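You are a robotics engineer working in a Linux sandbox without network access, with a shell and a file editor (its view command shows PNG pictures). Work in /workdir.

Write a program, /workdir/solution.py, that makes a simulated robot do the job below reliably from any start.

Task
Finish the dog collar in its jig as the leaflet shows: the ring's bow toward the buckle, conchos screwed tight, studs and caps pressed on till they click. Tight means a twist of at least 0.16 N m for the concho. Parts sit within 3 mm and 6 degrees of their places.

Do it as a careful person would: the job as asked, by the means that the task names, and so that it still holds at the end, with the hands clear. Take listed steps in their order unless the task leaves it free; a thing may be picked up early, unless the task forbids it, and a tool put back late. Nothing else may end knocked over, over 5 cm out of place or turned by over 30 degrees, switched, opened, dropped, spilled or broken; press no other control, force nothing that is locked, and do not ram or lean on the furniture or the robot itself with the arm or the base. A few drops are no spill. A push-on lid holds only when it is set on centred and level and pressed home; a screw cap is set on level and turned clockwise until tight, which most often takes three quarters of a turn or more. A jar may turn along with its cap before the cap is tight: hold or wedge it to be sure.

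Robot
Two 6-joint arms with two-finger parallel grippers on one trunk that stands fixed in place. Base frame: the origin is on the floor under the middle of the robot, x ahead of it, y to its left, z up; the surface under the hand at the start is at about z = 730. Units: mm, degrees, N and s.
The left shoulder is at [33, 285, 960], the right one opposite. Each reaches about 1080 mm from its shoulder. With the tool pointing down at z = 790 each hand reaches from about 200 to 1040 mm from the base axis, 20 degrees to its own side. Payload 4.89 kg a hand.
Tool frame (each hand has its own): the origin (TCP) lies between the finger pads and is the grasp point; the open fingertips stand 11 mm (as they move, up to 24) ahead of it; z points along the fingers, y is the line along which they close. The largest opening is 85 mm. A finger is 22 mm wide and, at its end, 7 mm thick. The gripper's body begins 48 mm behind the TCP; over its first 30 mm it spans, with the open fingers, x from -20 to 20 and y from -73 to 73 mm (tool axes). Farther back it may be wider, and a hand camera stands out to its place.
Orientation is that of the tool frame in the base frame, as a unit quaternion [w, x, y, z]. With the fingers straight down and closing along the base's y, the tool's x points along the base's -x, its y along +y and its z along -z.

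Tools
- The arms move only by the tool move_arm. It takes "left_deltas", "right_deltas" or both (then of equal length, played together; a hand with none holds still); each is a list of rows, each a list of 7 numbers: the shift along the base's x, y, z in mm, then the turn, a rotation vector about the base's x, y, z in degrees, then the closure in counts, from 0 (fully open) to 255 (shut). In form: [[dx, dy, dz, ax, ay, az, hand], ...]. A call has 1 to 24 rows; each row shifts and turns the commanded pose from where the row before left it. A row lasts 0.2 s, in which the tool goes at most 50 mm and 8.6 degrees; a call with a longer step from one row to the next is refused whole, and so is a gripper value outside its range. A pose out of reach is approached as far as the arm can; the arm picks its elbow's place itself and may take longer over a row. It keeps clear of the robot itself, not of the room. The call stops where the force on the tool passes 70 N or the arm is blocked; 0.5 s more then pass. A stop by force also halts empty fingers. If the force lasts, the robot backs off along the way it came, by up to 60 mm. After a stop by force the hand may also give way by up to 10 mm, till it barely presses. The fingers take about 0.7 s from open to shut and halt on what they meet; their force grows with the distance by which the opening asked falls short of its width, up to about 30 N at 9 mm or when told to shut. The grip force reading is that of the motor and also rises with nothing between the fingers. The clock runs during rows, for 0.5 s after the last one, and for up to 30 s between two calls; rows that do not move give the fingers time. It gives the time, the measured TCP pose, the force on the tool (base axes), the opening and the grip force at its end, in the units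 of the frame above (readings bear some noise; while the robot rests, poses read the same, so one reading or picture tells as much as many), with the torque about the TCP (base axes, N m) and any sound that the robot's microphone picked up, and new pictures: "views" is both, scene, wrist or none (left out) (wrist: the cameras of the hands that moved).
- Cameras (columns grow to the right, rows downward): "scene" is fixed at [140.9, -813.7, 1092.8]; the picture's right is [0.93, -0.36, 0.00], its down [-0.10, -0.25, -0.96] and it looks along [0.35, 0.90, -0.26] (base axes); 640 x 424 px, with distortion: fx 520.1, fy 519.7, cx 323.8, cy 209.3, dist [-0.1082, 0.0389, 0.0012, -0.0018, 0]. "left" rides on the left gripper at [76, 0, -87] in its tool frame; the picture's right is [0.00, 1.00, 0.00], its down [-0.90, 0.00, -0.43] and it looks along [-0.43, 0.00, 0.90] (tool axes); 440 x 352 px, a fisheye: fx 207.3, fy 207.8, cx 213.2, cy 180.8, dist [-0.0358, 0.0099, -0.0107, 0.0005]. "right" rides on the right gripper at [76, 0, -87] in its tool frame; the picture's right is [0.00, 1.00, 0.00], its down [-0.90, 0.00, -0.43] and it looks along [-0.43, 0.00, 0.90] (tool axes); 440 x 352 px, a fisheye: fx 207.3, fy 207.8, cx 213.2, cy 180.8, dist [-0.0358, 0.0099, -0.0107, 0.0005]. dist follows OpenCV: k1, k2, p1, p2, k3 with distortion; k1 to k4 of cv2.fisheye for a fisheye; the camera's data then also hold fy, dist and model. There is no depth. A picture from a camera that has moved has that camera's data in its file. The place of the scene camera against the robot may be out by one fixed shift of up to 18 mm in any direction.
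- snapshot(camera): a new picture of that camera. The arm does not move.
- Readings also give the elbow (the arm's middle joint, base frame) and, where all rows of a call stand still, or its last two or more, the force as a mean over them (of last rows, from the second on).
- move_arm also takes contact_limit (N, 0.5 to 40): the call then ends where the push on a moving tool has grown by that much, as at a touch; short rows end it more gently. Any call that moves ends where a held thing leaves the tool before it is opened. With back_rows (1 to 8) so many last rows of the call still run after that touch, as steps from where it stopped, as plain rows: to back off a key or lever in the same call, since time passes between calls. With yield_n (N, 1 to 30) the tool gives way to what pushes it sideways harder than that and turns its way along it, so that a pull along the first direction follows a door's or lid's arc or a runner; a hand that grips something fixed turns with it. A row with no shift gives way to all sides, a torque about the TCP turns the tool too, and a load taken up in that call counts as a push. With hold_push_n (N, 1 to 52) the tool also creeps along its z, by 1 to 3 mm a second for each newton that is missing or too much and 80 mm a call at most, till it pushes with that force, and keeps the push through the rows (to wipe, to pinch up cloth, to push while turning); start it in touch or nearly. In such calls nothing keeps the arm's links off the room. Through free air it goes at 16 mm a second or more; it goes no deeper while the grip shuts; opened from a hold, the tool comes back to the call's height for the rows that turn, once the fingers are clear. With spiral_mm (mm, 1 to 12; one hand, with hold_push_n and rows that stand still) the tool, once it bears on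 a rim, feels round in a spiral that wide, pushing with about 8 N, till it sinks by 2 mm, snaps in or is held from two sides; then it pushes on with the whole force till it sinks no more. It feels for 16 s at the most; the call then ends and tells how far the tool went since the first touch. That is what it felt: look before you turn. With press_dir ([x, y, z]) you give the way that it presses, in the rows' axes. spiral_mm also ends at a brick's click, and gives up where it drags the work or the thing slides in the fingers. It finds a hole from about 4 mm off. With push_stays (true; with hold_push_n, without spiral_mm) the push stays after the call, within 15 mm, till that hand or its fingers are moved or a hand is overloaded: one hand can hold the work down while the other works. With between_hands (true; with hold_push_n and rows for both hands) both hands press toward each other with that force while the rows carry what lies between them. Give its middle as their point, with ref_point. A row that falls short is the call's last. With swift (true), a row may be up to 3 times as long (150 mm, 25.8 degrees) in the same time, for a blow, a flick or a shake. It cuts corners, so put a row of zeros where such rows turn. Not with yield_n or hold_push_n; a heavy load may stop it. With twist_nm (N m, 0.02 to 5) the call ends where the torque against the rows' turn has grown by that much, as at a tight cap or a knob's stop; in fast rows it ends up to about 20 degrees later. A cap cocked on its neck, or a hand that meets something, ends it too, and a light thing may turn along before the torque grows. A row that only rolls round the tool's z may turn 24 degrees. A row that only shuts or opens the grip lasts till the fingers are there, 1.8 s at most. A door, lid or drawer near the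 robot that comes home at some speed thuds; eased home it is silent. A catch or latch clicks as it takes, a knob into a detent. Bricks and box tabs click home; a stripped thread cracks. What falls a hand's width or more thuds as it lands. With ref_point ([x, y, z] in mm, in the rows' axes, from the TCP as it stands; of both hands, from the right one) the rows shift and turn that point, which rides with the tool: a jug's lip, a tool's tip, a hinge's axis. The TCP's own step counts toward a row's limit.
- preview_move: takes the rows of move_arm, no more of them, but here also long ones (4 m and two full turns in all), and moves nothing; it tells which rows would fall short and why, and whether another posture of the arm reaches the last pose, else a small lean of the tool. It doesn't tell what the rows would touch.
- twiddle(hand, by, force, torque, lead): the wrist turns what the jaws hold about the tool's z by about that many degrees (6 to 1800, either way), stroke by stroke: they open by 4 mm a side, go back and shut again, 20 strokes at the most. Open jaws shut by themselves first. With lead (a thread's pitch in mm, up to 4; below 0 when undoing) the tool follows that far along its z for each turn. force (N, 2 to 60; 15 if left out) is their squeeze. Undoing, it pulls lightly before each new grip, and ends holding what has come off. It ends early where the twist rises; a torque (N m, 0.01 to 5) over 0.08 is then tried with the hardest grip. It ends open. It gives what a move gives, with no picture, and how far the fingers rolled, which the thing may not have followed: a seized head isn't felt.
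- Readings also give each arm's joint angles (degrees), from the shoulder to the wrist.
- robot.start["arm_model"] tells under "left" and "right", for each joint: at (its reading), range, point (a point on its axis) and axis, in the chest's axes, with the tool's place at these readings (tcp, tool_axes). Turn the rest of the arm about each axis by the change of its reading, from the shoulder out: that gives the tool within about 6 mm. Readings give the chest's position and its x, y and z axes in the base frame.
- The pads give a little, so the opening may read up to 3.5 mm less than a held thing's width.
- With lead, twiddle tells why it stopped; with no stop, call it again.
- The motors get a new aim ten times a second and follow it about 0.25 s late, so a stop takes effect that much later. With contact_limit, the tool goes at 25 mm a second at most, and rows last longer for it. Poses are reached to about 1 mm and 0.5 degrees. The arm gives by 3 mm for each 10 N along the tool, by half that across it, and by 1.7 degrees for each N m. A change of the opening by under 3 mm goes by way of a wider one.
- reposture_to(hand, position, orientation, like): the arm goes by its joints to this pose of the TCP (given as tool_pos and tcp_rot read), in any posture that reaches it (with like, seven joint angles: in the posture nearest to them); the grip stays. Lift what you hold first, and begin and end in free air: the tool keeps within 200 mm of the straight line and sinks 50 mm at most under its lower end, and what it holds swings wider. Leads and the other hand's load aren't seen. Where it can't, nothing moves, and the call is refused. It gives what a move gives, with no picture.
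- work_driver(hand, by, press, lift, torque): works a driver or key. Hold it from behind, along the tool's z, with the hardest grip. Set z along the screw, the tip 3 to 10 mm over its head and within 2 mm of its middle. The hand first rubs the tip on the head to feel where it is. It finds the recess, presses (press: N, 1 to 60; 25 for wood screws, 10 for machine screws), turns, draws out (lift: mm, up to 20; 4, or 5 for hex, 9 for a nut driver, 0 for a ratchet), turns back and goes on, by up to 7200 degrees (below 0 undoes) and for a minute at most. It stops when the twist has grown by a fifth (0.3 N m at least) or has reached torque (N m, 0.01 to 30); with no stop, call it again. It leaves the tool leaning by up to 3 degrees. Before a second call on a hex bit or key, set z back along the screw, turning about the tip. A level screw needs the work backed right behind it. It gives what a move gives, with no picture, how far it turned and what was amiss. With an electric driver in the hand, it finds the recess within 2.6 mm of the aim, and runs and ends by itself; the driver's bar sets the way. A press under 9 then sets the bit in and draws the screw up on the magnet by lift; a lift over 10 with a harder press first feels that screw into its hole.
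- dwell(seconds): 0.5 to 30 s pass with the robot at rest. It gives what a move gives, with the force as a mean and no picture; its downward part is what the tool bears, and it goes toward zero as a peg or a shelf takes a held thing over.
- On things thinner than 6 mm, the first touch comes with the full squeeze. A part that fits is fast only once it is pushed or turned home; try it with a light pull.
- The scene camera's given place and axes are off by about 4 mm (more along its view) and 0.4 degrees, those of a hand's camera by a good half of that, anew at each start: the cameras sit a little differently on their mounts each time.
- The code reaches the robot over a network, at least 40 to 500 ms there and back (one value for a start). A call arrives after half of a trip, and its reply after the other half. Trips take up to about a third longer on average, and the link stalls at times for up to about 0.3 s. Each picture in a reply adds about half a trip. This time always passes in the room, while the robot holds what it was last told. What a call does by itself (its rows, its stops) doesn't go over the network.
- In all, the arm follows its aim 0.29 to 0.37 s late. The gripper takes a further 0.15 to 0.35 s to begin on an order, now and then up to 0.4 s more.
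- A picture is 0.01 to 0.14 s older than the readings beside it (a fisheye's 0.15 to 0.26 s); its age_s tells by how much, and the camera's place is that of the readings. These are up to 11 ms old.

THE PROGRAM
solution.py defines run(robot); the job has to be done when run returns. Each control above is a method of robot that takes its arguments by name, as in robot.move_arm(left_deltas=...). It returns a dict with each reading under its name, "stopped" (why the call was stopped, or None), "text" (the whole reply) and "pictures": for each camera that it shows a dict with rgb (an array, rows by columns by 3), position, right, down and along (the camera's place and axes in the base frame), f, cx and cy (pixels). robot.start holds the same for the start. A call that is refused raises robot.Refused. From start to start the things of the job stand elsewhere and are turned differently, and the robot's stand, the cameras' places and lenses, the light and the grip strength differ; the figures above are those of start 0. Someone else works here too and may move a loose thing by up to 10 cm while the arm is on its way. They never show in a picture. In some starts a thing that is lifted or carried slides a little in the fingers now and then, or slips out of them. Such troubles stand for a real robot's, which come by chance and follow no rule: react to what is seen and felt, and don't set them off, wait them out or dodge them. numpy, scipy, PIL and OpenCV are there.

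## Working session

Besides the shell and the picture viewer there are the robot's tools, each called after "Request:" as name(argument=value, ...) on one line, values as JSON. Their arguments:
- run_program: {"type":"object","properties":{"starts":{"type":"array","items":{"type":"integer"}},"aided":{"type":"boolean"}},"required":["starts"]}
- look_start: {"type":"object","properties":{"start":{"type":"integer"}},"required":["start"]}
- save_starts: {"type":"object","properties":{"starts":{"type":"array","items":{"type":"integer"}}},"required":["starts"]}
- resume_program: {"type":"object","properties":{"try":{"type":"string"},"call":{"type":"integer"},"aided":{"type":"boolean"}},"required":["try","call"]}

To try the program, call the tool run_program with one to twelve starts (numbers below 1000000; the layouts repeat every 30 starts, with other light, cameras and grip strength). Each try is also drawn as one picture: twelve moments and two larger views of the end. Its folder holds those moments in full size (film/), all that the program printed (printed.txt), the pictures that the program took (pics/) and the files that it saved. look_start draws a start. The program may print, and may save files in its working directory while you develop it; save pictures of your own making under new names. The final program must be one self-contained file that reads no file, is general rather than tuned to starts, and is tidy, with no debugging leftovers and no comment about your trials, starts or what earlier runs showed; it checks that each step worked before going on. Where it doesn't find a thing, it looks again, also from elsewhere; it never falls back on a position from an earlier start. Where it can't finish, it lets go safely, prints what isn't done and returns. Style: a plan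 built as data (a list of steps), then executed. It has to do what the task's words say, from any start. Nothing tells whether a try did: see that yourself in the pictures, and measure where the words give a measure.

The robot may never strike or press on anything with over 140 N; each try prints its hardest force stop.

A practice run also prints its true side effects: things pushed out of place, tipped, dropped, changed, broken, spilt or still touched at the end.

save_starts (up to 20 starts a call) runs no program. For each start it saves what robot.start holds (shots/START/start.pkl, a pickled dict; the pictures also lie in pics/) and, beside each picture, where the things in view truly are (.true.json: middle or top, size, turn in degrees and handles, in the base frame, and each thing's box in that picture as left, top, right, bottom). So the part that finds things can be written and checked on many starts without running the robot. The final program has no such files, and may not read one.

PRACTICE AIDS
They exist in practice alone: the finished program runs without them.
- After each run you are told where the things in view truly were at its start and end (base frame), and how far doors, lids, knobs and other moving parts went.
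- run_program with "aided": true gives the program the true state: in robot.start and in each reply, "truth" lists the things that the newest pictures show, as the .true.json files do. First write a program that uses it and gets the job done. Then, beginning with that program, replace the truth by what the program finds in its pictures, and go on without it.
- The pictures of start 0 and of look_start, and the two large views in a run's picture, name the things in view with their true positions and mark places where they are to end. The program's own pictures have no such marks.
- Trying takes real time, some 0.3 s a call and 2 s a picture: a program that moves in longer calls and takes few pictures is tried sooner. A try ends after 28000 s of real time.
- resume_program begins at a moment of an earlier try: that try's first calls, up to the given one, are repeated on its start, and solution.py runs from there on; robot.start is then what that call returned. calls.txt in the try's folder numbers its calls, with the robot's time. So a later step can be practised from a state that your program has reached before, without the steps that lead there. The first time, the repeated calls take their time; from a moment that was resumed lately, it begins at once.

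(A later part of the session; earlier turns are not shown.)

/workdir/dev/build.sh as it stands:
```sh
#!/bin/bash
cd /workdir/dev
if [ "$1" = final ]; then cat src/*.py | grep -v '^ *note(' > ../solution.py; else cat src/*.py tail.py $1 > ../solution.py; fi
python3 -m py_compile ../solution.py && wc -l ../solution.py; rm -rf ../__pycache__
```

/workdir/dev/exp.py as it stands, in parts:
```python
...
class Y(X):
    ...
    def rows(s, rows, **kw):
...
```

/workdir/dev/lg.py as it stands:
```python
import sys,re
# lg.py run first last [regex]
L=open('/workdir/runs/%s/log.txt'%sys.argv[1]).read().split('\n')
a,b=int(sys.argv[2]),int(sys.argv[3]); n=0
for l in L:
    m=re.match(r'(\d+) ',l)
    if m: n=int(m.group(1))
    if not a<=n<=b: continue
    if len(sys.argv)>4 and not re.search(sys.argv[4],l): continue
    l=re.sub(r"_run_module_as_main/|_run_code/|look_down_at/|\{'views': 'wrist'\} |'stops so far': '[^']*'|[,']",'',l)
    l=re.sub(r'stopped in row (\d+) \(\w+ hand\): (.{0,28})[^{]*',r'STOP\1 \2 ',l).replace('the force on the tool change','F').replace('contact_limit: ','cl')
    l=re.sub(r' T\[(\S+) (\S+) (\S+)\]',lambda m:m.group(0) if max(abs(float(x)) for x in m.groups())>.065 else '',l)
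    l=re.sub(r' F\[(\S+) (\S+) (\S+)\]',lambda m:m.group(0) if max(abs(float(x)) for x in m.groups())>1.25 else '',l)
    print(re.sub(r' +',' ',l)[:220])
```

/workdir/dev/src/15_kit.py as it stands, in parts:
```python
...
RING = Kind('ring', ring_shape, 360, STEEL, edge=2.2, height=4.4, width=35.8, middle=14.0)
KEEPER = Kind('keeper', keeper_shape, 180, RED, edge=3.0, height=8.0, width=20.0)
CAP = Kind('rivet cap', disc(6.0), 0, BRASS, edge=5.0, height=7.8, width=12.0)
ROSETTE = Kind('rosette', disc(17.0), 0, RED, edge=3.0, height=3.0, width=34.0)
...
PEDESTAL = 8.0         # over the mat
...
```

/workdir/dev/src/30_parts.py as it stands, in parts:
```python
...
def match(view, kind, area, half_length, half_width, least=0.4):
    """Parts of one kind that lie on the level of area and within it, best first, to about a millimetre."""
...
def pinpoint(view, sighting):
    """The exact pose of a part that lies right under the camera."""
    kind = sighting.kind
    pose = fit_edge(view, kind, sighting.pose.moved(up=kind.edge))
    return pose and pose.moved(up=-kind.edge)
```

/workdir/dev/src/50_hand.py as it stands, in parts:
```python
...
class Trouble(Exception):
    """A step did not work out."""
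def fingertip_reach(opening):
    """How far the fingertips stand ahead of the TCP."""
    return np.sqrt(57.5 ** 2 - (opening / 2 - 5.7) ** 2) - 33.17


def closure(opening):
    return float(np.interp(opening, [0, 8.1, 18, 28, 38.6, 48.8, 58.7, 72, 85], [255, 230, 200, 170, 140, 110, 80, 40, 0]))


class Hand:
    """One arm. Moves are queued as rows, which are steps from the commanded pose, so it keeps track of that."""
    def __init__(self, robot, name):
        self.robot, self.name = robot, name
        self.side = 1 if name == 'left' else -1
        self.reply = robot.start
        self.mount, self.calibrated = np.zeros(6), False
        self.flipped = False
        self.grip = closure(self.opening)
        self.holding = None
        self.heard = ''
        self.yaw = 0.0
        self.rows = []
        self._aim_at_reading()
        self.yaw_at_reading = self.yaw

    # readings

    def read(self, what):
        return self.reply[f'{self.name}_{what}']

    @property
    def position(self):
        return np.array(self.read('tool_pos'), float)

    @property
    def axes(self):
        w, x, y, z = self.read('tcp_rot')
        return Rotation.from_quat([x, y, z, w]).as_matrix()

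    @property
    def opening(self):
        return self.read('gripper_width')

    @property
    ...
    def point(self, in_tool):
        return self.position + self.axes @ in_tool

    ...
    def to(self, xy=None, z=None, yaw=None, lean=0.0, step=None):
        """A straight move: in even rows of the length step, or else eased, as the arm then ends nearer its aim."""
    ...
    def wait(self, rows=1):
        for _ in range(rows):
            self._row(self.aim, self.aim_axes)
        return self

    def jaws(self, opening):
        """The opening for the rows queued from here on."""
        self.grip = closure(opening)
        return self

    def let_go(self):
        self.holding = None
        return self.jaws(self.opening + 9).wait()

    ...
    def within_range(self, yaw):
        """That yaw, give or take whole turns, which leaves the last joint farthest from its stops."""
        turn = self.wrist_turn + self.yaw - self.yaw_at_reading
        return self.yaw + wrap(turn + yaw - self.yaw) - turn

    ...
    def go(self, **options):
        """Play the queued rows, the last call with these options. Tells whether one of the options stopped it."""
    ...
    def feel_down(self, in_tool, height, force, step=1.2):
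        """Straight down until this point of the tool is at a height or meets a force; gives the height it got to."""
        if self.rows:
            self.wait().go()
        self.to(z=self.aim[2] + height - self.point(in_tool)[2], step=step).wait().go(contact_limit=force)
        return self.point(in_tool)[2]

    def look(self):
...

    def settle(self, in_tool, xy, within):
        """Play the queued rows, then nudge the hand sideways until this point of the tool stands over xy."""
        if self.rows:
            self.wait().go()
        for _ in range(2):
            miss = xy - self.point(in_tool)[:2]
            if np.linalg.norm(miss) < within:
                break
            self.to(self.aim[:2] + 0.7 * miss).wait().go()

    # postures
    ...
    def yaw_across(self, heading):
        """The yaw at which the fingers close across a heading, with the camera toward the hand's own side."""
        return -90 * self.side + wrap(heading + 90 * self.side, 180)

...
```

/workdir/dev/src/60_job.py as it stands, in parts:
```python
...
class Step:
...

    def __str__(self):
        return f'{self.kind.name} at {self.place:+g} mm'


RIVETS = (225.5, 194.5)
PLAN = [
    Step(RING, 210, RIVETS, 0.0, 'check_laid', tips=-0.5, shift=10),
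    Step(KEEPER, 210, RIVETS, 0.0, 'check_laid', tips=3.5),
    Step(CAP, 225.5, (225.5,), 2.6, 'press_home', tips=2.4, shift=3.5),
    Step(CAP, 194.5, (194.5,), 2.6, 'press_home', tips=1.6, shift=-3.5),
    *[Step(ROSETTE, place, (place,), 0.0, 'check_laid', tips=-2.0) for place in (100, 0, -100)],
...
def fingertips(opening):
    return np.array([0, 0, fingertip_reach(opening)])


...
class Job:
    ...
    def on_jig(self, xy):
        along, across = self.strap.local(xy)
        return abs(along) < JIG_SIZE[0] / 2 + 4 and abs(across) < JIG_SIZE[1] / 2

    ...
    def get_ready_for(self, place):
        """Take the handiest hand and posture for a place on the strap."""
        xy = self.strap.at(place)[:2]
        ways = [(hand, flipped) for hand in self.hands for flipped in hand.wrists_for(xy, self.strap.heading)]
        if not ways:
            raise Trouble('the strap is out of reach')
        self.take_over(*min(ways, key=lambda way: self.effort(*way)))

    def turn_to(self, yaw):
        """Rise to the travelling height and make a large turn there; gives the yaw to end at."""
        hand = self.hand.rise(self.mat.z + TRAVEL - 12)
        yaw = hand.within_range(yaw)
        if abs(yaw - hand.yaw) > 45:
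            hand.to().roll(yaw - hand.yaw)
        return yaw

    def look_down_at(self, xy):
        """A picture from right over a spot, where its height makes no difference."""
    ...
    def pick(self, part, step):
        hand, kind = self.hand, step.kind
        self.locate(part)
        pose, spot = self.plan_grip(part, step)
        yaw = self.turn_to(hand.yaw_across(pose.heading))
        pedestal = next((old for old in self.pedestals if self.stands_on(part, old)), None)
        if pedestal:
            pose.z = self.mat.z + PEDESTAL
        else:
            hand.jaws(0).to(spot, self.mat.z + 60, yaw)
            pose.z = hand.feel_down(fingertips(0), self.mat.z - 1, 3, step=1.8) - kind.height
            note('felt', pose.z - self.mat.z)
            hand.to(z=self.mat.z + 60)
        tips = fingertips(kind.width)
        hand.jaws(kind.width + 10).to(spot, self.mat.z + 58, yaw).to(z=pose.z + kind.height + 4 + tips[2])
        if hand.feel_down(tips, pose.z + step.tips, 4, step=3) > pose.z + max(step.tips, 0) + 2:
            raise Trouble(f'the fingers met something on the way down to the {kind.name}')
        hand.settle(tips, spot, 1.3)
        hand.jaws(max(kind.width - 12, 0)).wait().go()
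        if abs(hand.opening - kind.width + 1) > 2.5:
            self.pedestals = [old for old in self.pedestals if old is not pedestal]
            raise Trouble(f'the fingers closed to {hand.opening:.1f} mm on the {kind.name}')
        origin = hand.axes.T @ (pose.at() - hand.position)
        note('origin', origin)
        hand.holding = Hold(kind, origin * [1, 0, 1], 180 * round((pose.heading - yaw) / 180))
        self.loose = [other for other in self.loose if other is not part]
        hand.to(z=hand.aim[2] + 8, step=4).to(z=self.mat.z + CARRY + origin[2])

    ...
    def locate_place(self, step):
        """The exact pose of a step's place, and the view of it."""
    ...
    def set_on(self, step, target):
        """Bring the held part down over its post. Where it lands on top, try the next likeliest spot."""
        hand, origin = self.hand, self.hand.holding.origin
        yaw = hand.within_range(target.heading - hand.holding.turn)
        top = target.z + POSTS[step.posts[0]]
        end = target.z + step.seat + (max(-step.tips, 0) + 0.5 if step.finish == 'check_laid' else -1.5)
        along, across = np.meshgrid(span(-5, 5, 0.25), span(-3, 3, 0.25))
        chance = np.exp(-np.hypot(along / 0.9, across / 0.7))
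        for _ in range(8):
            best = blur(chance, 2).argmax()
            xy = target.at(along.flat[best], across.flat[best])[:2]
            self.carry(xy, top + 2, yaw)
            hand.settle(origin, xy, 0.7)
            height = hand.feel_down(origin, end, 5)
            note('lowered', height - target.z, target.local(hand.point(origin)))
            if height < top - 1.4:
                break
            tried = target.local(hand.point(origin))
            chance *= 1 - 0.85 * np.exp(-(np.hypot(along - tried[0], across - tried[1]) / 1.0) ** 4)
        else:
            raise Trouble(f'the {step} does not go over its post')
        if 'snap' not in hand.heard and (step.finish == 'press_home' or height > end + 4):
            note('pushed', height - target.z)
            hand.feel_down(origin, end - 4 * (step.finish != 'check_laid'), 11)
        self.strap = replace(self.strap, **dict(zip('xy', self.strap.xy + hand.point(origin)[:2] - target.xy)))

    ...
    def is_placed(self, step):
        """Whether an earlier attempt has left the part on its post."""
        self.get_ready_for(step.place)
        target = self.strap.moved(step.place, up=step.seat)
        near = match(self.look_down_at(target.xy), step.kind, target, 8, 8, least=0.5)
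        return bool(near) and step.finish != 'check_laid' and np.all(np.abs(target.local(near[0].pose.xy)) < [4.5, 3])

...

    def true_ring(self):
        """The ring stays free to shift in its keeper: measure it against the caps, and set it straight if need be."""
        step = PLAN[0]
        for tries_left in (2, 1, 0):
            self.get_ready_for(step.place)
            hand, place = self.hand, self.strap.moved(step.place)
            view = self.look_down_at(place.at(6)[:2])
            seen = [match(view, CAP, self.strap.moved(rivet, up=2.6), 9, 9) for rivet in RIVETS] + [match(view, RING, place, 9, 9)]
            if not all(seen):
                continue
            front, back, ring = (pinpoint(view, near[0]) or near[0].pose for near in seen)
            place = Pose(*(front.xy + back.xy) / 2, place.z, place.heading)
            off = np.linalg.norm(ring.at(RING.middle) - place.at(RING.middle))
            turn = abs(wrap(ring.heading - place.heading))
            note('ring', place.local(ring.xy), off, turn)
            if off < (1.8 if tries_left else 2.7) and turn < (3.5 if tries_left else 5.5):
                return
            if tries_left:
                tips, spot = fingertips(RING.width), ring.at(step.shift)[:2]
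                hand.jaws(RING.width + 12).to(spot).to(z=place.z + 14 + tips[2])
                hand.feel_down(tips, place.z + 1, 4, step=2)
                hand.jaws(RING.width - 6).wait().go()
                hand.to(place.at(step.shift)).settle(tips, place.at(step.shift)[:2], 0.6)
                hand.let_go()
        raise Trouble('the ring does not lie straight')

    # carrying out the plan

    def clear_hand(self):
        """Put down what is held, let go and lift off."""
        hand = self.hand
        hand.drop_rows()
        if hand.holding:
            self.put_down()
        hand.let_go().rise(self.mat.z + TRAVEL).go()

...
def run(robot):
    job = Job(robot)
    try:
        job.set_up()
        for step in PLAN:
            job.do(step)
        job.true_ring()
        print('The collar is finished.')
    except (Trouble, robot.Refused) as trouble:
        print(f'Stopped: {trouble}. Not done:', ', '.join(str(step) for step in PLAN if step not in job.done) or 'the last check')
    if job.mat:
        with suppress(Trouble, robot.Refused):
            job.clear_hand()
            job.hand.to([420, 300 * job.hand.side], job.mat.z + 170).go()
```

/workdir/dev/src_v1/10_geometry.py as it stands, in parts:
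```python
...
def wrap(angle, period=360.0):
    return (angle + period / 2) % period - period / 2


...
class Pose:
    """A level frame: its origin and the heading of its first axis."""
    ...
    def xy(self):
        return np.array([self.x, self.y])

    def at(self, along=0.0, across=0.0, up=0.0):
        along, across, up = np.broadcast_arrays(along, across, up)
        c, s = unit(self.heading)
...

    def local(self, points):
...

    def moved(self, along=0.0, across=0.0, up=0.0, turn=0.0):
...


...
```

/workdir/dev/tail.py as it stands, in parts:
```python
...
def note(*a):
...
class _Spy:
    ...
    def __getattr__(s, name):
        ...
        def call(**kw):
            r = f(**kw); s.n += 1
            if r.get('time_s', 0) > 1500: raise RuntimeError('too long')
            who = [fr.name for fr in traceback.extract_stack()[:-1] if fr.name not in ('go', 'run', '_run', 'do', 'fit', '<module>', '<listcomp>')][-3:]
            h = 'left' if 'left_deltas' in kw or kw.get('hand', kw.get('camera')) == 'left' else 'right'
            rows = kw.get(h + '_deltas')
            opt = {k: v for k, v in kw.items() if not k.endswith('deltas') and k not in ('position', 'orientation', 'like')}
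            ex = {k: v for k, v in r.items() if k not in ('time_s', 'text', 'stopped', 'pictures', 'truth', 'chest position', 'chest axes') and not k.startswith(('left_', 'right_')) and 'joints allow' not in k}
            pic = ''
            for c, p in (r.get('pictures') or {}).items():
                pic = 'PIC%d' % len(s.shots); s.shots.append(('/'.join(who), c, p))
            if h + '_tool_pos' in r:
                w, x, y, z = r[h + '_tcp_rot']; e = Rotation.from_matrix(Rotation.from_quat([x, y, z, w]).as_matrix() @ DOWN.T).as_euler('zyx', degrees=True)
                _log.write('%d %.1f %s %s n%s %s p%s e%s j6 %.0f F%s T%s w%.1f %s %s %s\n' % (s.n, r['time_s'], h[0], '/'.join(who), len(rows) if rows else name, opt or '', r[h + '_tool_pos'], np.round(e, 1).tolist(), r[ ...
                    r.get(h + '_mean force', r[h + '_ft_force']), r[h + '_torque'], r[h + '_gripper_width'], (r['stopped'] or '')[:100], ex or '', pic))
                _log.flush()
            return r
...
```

View /tmp/a.png

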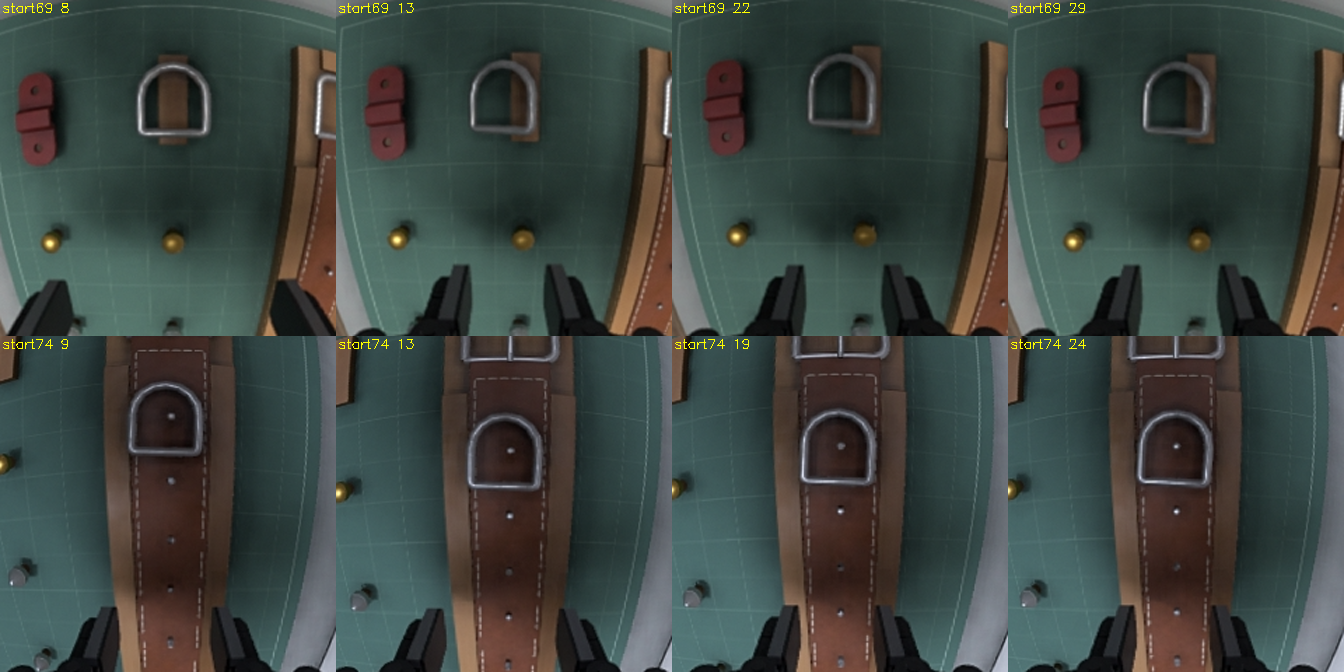

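```bash
cd /workdir; grep -n -B7 "met something" runs/020_start74/log.txt | cut -c1-230; for s in 60 51; do python3 dev/lg.py 020_start$s 0 400 'STEP|TROUBLE|REFUSED|# (check|ring|thumb|pushed|felt|lowered)' | sed 's/ # //' | tr '\n' ';' | sed 's/STEP/\n/g'; done
```

```text
248-  # STEP concho at +100 mm
249-155 509.2 l locate_place/look_down_at/look n12 {'views': 'wrist'} p[435.5, -30.2, 816.3] e[-90.0, 0.0, -0.0] j6 -53 F[-0.08, 0.0, -0.16] T[-0.02, 0.0, 0.01] w42.3   PIC63
250-  # fit_strap <434.43 -54.77 761.79 h90.0>
251-156 513.7 l locate/look_down_at/look n12 {'views': 'wrist'} p[271.2, -127.8, 815.8] e[-90.0, 0.0, -0.0] j6 -34 F[-0.23, -0.2, -0.28] T[0.0, 0.0, 0.04] w42.3   PIC64
252-  # pinpoint <269.94 -53.74 752.99 h90.0>
253-157 517.1 l bring/pick/feel_down n10  p[268.6, -53.4, 791.5] e[-90.0, 0.0, -0.0] j6 -39 F[-0.3, 0.3, 0.0] T[0.0, -0.05, -0.03] w35.4   
254-158 519.4 l bring/pick/feel_down n6 {'contact_limit': 4} p[268.7, -53.5, 780.0] e[-90.0, 0.0, -0.0] j6 -39 F[1.0, -1.1, -0.1] T[0.0, -0.01, 0.02] w35.4   
255:  # TROUBLE the fingers met something on the way down to the concho
--
373-  # STEP cone at +36 mm
374-254 842.0 r locate_place/look_down_at/look n12 {'views': 'wrist'} p[434.3, 59.8, 815.7] e[90.2, 0.3, -0.0] j6 -51 F[-0.14, -0.03, 0.04] T[0.04, 0.01, 0.01] w21.7   PIC82
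375-  # fit_strap <436.07 -53.61 761.79 h89.6>
376-255 846.4 r locate/look_down_at/look n12 {'views': 'wrist'} p[269.4, 163.5, 814.8] e[90.2, 0.3, -0.0] j6 -33 F[-0.2, 0.32, -0.02] T[0.02, -0.02, 0.01] w21.7   PIC83
377-  # pinpoint <270.92 85.69 752.99 h90.0>
378-256 849.5 r bring/pick/feel_down n9  p[269.6, 85.9, 792.9] e[90.2, 0.2, 0.1] j6 -37 F[0.2, -0.7, 0.6] T[0.02, 0.01, 0.0] w23.6   
379-257 851.8 r bring/pick/feel_down n6 {'contact_limit': 4} p[270.2, 85.3, 781.6] e[90.2, 0.2, 0.1] j6 -37 F[0.3, -0.1, 0.7] T[0.0, 0.01, 0.0] w23.6   
380:  # TROUBLE the fingers met something on the way down to the cone

 ring at +210 mm;lowered 1.20 [0.72 0.51];check 0.97 [1.15 1.76] -1.87;
 keeper at +210 mm;lowered 1.50 [-0.29 -0.36];check 0.73 [0.01 0.03] -0.57;
 rivet cap at +225.5 mm;lowered 4.00 [0.10 -0.76];pushed 4.00;
 rivet cap at +194.5 mm;lowered 3.90 [-0.27 -0.35];pushed 3.90;
 rosette at +100 mm;lowered 2.20 [0.48 -0.25];check 0.74 [0.22 0.56] 0.00;
 rosette at +0 mm;lowered 2.20 [0.16 0.17];check 0.85 [-0.04 0.52] 0.00;
 rosette at -100 mm;lowered 2.70 [0.07 -0.74];check 0.96 [0.12 -0.16] 0.00;
 concho at +100 mm;lowered 4.70 [0.49 -0.44];
 concho at +0 mm;lowered 4.40 [-0.50 0.03];
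 concho at -100 mm;lowered 4.50 [0.61 -0.40];
 cone at +164 mm;lowered -0.40 [-0.03 0.01];
 cone at +36 mm;lowered -0.60 [-0.37 -0.49];
 cone at -36 mm;lowered -0.30 [-0.22 0.01];
 cone at -164 mm;lowered -0.70 [0.03 -0.44];
 stone at +136 mm;lowered 1.10 [0.18 -0.27];
 stone at +64 mm;lowered 0.50 [0.21 0.39];
 stone at -64 mm;lowered -0.40 [0.38 0.45];
 stone at -136 mm;lowered -0.80 [0.26 0.16];ring [0.53 2.68] 2.55 0.73;ring [0.75 -0.16] 1.00 2.10;
 ring at +210 mm;lowered 0.90 [0.26 -0.05];check 0.94 [0.43 1.07] -3.54;
 keeper at +210 mm;lowered 1.10 [0.25 0.45];check 0.84 [0.30 0.56] -0.18;
 rivet cap at +225.5 mm;lowered 4.10 [-0.22 0.08];pushed 4.10;
 rivet cap at +194.5 mm;lowered 4.00 [-0.24 -0.26];pushed 4.00;
 rosette at +100 mm;lowered 2.80 [0.37 -0.86];check 0.92 [-0.24 -0.23] 0.00;
 rosette at +0 mm;lowered 2.90 [0.29 -0.44];check 0.97 [-0.25 0.51] 0.00;
 rosette at -100 mm;lowered 3.10 [0.65 -0.18];check 0.98 [-0.32 0.48] 0.00;
 concho at +100 mm;lowered 4.40 [-0.35 0.03];
 concho at +0 mm;lowered 4.50 [-0.15 0.04];
 concho at -100 mm;lowered 4.70 [0.10 -0.42];
 cone at +164 mm;lowered -0.70 [0.02 -0.11];
 cone at +36 mm;lowered -0.60 [0.14 0.19];
 cone at -36 mm;lowered -0.40 [0.35 -0.44];
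 cone at -164 mm;lowered -0.30 [0.05 -0.41];
 stone at +136 mm;lowered 0.30 [0.35 -0.23];pushed 0.30;
 stone at +64 mm;lowered -0.00 [-0.01 -0.54];
 stone at -64 mm;lowered -0.40 [-0.13 -0.27];
 stone at -136 mm;lowered -0.40 [-0.02 -0.47];ring [0.56 1.93] 2.02 0.04;ring [-0.13 1.35] 0.99 1.52;
```

View /workdir/runs/020_start74/film.png

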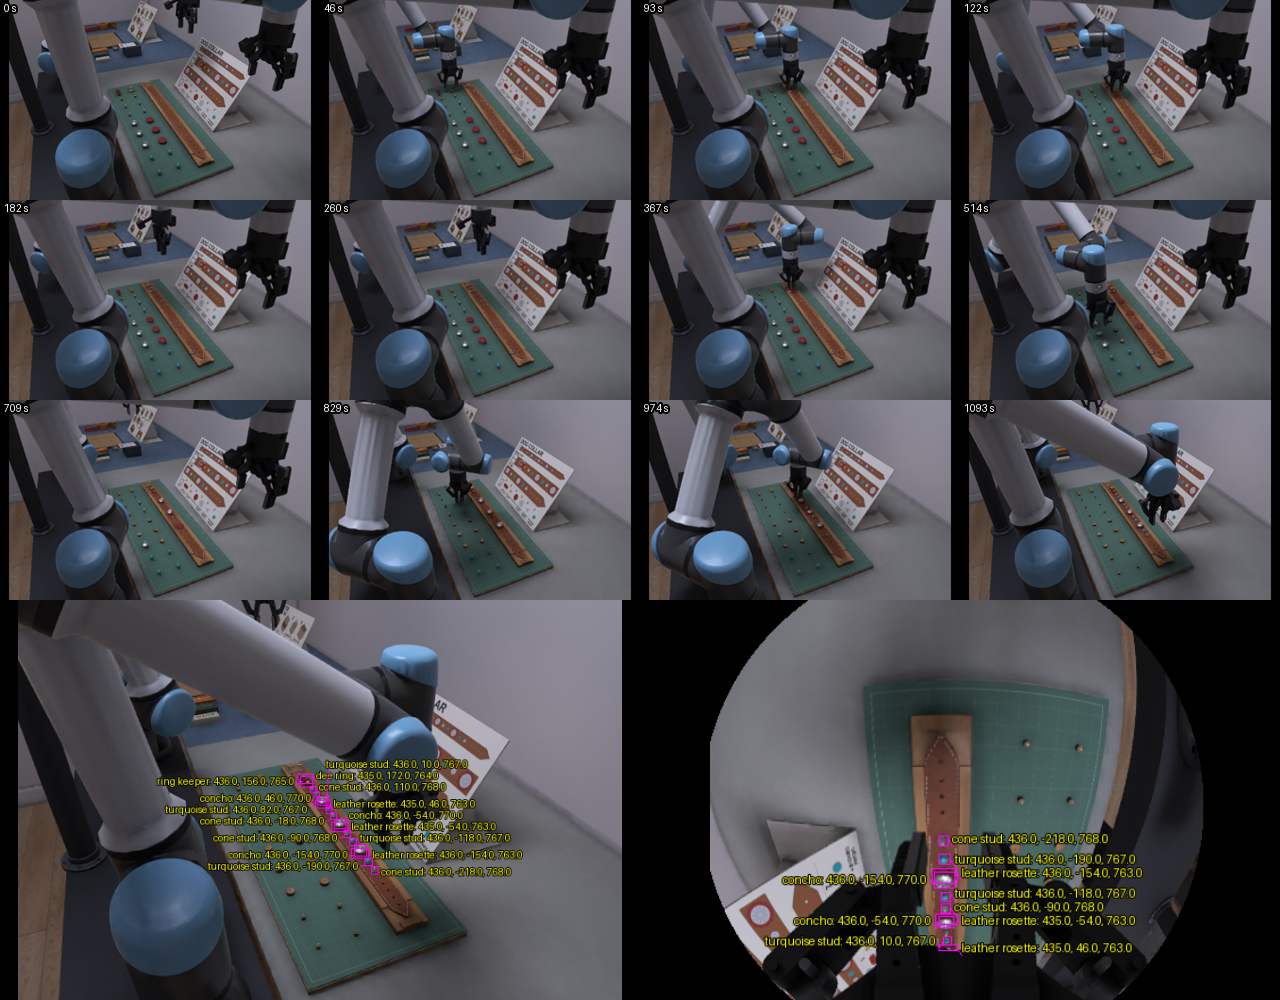

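```bash
cd /workdir; grep -n -B6 -A2 "left the tool\|slipped" runs/018_start*/log.txt | cut -c1-250 | head -40; python3 - <<'E'
import re,numpy as np
H={'ring':(4.4,-.5,35.8),'keeper':(8,3.5,20),'rivet':(7.8,2,12),'rosette':(3,-2,34),'concho':(10.7,1,26),'cone':(12.9,1.7,13),'stone':(11,1.7,14)}
fr=lambda o:np.sqrt(57.5**2-(o/2-5.7)**2)-33.17
for s in (51,60,74):
    L=open(f'runs/020_start{s}/log.txt').read().split('\n'); out=[]
    for i,l in enumerate(L):
        m=re.search(r'# STEP (\w+)(.*)',l)
        if m: k=m.group(1); rest=m.group(2)
        m=re.search(r'# pinpoint <(\S+) (\S+) (\S+)',l)
        if m: z=float(m.group(3))
        if 'pick/feel_down' in l and "'contact_limit': 4" in l and abs(z-753)<1.5:
            g=lambda l:float(re.search(r' p\[(\S+), (\S+), (\S+)\]',l).group(3))
            h,t,w=H[k]
            if k=='rivet': t=2.4 if '225' in rest else 1.6
            out.append((g(L[i-1])-(z+h+4+fr(w)),g(l)-(z+t+fr(w))))
    o=np.array(out); print(s,np.round(o.T,1),o.mean(0),o.std(0))
E
```

```text
runs/018_start60/log.txt-1436-  # hover [[0.99 -2.00 0.00]]
runs/018_start60/log.txt-1437-1317 1954.3 r _run_code/pick/settle n5  p[340.1, 137.1, 794.5] e[89.7, -0.2, 0.2] j6 -39 F[-0.2, -0.8, -0.7] T[0.02, 0.02, -0.01] w23.2   
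runs/018_start60/log.txt-1438-1318 1956.5 r _run_module_as_main/_run_code/pick n7 {'contact_limit': 4} p[339.9, 137.0, 778.3] e[89.7, -0.2, 0.2] j6 -39 F[-0.4, -0.4, -0.2] T[0.01, 0.01, -0.01] w23.2   
runs/018_start60/log.txt-1439-1319 1957.5 r _run_code/pick/settle n1  p[339.9, 137.0, 778.3] e[89.7, -0.2, 0.2] j6 -39 F[0.44, -0.07, -0.09] T[-0.01, -0.01, -0.02] w23.2   
runs/018_start60/log.txt-1440-1320 1959.1 r _run_module_as_main/_run_code/pick n1  p[339.8, 137.0, 778.3] e[89.7, -0.2, 0.2] j6 -39 F[-0.1, -0.06, 0.0] T[0.03, 0.03, 0.03] w12.4   
runs/018_start60/log.txt-1441-  # origin [-0.06 -0.39 25.50]
runs/018_start60/log.txt:1442:1321 1963.3 r locate_place/look_down_at/look n19 {'views': 'wrist'} p[433.1, 244.6, 814.0] e[89.8, 0.0, -0.0] j6 -39 F[-0.5, -0.5, -1.0] T[0.04, -0.01, -0.01] w0.3 stopped in row 18 (right hand): the held thing left the 
runs/018_start60/log.txt:1443:  # TROUBLE the cone slipped out of the fingers
runs/018_start60/log.txt-1444-1322 1964.8 r _run_module_as_main/_run_code/release n1  p[433.3, 244.7, 814.1] e[89.7, 0.0, -0.0] j6 -39 F[0.06, 0.13, -0.05] T[-0.02, 0.0, -0.01] w20.5   
runs/018_start60/log.txt-1445-1323 1965.8 r _run_module_as_main/_run_code n1  p[432.9, 244.8, 814.9] e[89.7, 0.0, -0.0] j6 -39 F[0.0, 0.5, 0.9] T[0.03, -0.03, 0.04] w20.5   
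51 [[-0.1  0.5  0.   0.   1.   0.2  0.1 -0.5  0.7  0.3  0.6 -0.1  0.1 -0.6
  -0.1  0.1  0.1 -0.6]
 [ 0.4 -0.4  0.1 -0.3 -0.8  0.2  0.1  0.9 -0.2 -0.3 -0.4 -0.1  0.1  0.4
   0.5 -0.2 -0.1  0.5]] [0.09513627 0.02291405] [0.41363796 0.4046841 ]
60 [[ 0.2  0.7  0.   0.6 -0.1 -0.4  0.  -0.   0.8  0.2 -0.8 -0.3  0.   0.3
   0.1 -0.3  0.1 -0.1]
 [ 0.1 -0.6 -0.4 -0.9  0.  -0.2 -0.8  0.8 -0.8 -0.3  0.3  0.2  0.3  0.6
   0.3  0.3  0.3  0.3]] [ 0.07624738 -0.00708595] [0.37081901 0.49441799]
74 [[ 1.5  0.   0.3 -1.   0.5  0.9  0.5 -0.1  1.   0.5  1.3  0.6 -1.3 -0.4
  -0.4  1.4 -1.3  1.1  1.3  1.5]
 [-0.6  1.1  1.3  1.1 -1.  -1.  -0.2  2.1 -0.4 -0.2 -1.1  0.3  2.6  0.7
  -0.6 -0.8  0.4 -0.7 -0.9 -0.9]] [0.3991646 0.0641646] [0.88922169 1.06934264]
```

```bash
cd /workdir/dev; cp -r src src_v2; python3 - <<'E'
def sub(f,a,b):
    s=open(f).read(); assert s.count(a)==1,(f,a,s.count(a)); open(f,'w').write(s.replace(a,b))
H='src/50_hand.py'; J='src/60_job.py'
sub(H,'''        """Straight down until this point of the tool is at a height or meets a force; gives the height it got to."""
        if self.rows:
            self.wait().go()
        self.to(z=self.aim[2] + height - self.point(in_tool)[2], step=step).wait().go(contact_limit=force)
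        return self.point(in_tool)[2]
''','''        """Straight down until this point of the tool is at a height or meets a force; gives the height it got to."""
        if self.rows:
            self.wait().go()
        self.touched = self.to(z=height - (self.aim_axes @ in_tool)[2], step=step).wait().go(contact_limit=force)
        return self.point(in_tool)[2]
''')
sub(H,'''        self.heard = ''
''','''        self.touched = False
        self.heard = ''
''')
sub(H,'''    def settle(self, in_tool, xy, within):
        """Play the queued rows, then nudge the hand sideways until this point of the tool stands over xy."""
        if self.rows:
            self.wait().go()
        for _ in range(2):
            miss = xy - self.point(in_tool)[:2]
            if np.linalg.norm(miss) < within:
                break
            self.to(self.aim[:2] + 0.7 * miss).wait().go()
''','''    def settle(self, in_tool, goal, within):
        """Play the queued rows, then nudge the hand until this point of the tool is at a goal: x, y and perhaps z."""
        if self.rows:
            self.wait().go()
        for _ in range(3):
            miss = np.append(goal - self.point(in_tool)[:len(goal)], 0)[:3]
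            if np.hypot(*miss[:2]) < within and abs(miss[2]) < 0.9:
                break
            aim = self.aim + 0.7 * miss
            self.to(aim, aim[2]).wait().go()
''')
sub(J,"Step(RING, 210, RIVETS, 0.0, 'check_laid', tips=-0.5, shift=10),","Step(RING, 210, RIVETS, 0.0, 'true_ring', tips=-2.0, shift=10),")
sub(J,'''    def __str__(self):''','''    @property
    def is_laid(self):
        """Whether the part just lies there, with no click or thread to hold it."""
        return self.kind in (RING, KEEPER, ROSETTE)

    def __str__(self):''')
sub(J,'''        if pedestal:
            pose.z = self.mat.z + PEDESTAL
        else:
''','''        flat = kind.height < 5
        if pedestal:
            pose.z = self.mat.z + PEDESTAL
        elif flat:
            pose.z = self.strap.z if self.on_jig(spot) else self.mat.z
        else:
''')
sub(J,'''        hand.jaws(kind.width + 10).to(spot, self.mat.z + 58, yaw).to(z=pose.z + kind.height + 4 + tips[2])
        if hand.feel_down(tips, pose.z + step.tips, 4, step=3) > pose.z + max(step.tips, 0) + 2:
            raise Trouble(f'the fingers met something on the way down to the {kind.name}')
        hand.settle(tips, spot, 1.3)
''','''        grounded = flat and not pedestal
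        hand.jaws(kind.width + 10).to(spot, self.mat.z + 58, yaw).to(z=pose.z + kind.height + 4 + 9 * grounded + tips[2])
        height = hand.feel_down(tips, pose.z + step.tips - 6 * grounded, 4, step=3)
        if hand.touched and height > pose.z + max(step.tips, 0) + 2:
            raise Trouble(f'the fingers met something on the way down to the {kind.name}')
        if grounded:
            pose.z = height + 1
        hand.settle(tips, spot if hand.touched else [*spot, pose.z + step.tips], 1.3)
''')
sub(J,"(max(-step.tips, 0) + 0.5 if step.finish == 'check_laid' else -1.5)","(max(fingertip_reach(hand.opening) - origin[2], 0) + 0.5 if step.is_laid else -1.5)")
sub(J,"            if height < top - 1.4:\n","            if height < top - 1.4 or 'snap' in hand.heard:\n")
sub(J,"end - 4 * (step.finish != 'check_laid')","end - 4 * (not step.is_laid)")
sub(J,"return bool(near) and step.finish != 'check_laid' and np.all","return bool(near) and (step.kind is RING or not step.is_laid) and np.all")
s=open(J).read()
a=s.index("    def true_ring(self):"); b=s.index("    # carrying out the plan")
s=s[:a]+'''    def locate_ring_place(self, step):
        """The ring's place, by the rivets' posts or, once these are covered, by their caps; and the view of it."""
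        if step not in self.done:
            return self.locate_place(step)
        for aside in (6, 0, 12):
            view = self.look_down_at(self.strap.at(step.place + aside)[:2])
            seen = [match(view, CAP, self.strap.moved(rivet, up=2.6), 9, 9) for rivet in RIVETS]
            if all(seen):
                front, back = (pinpoint(view, near[0]) or near[0].pose for near in seen)
                return Pose(*(front.xy + back.xy) / 2, self.strap.z, self.strap.heading), view
        raise Trouble('the rivet caps are not to be made out')

    def true_ring(self, step):
        """See from above how the ring lies, and set it straight if need be."""
        tips = fingertips(RING.width)
        self.get_ready_for(step.place)
        for tries_left in (3, 2, 1, 0):
            hand, (place, view) = self.hand, self.locate_ring_place(step)
            near = match(view, RING, place, 9, 9)
            if not near:
                raise Trouble('the ring is not to be seen at its place')
            ring = pinpoint(view, near[0]) or near[0].pose
            off = np.linalg.norm(ring.at(RING.middle) - place.at(RING.middle))
            turn = abs(wrap(ring.heading - place.heading))
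            note('ring', place.local(ring.xy), off, turn)
            if off < (1.8 if tries_left else 2.7) and turn < (3.5 if tries_left else 5.5):
                return
            if tries_left and turn < 30:
                hand.jaws(RING.width + 12).to(ring.at(step.shift)).to(z=place.z + 14 + tips[2])
                hand.feel_down(tips, place.z - 2, 3, step=2)
                hand.jaws(RING.width - 6).wait().go()
                hand.to(place.at(step.shift)).settle(tips, place.at(step.shift)[:2], 0.6)
                hand.let_go()
        raise Trouble('the ring does not lie straight')

'''+s[b:]
s=s.replace("        job.true_ring()\n","        job.true_ring(PLAN[0])\n")
s=s.replace("            job.hand.to([420, 300 * job.hand.side], job.mat.z + 170).go()","            job.hand.to(job.strap.xy - [20, 0], job.mat.z + 130, job.hand.within_range(0)).go()")
open(J,'w').write(s)
E
cat > exp3.py <<'E'


# ======== drop tests
import random
_rng = random.Random()
_go = Hand.go
_state = {'plan': None, 'dropped': 0}
_pick = Job.pick
def _pick2(self, part, step):
    _pick(self, part, step)
    _state['plan'] = _state['dropped'] < 1
Job.pick = _pick2
def _go2(self, **options):
    if self.holding and _state['plan'] and len(self.rows) > 6:
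        _state['plan'] = False; _state['dropped'] += 1
        self.wait(4)
        k = _rng.randrange(1, len(self.rows) - 5)
        for row in self.rows[k:k + 2]:
            row[6] = closure(self.holding.kind.width + 6)
        note('DROP', k, len(self.rows) - 4)
    return _go(self, **options)
Hand.go = _go2
_do = Job.do
def _do2(self, step):
    _state['dropped'] = 0 if _rng.random() < PDROP else 1
    try: _do(self, step)
    except Trouble as t:
        note('GAVEUP', str(t)); self.clear_hand(); self.done.append(step)
Job.do = _do2
Job.screw_tight = lambda self, step: None
PDROP = 0.75
ATTEMPTS = 5
E
sed -i 's/> 1500: raise/> 1800: raise/' tail.py; ./build.sh exp3.py
```

```text
1205 ../solution.py
```

```bash
cd /workdir/dev; python3 - <<'E'
def sub(f,a,b):
    s=open(f).read(); assert s.count(a)==1,(f,a,s.count(a)); open(f,'w').write(s.replace(a,b))
J='src/60_job.py'
sub(J,'''        return bool(near) and (step.kind is RING or not step.is_laid) and np.all(np.abs(target.local(near[0].pose.xy)) < [4.5, 3])
''','''        if not near or np.any(np.abs(target.local(near[0].pose.xy)) > [4.5, 3]):
            return False
        return not step.is_laid or step.kind is RING and abs(wrap(near[0].pose.heading - target.heading)) < 20
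''')
sub(J,'''                hand.jaws(RING.width + 12).to(ring.at(step.shift)).to(z=place.z + 14 + tips[2])
''','''                yaw = self.turn_to(hand.yaw_across(place.heading))
                hand.jaws(RING.width + 12).to(ring.at(step.shift), yaw=yaw).to(z=place.z + 14 + tips[2])
''')
E
./build.sh exp3.py
```

```text
1208 ../solution.py
```

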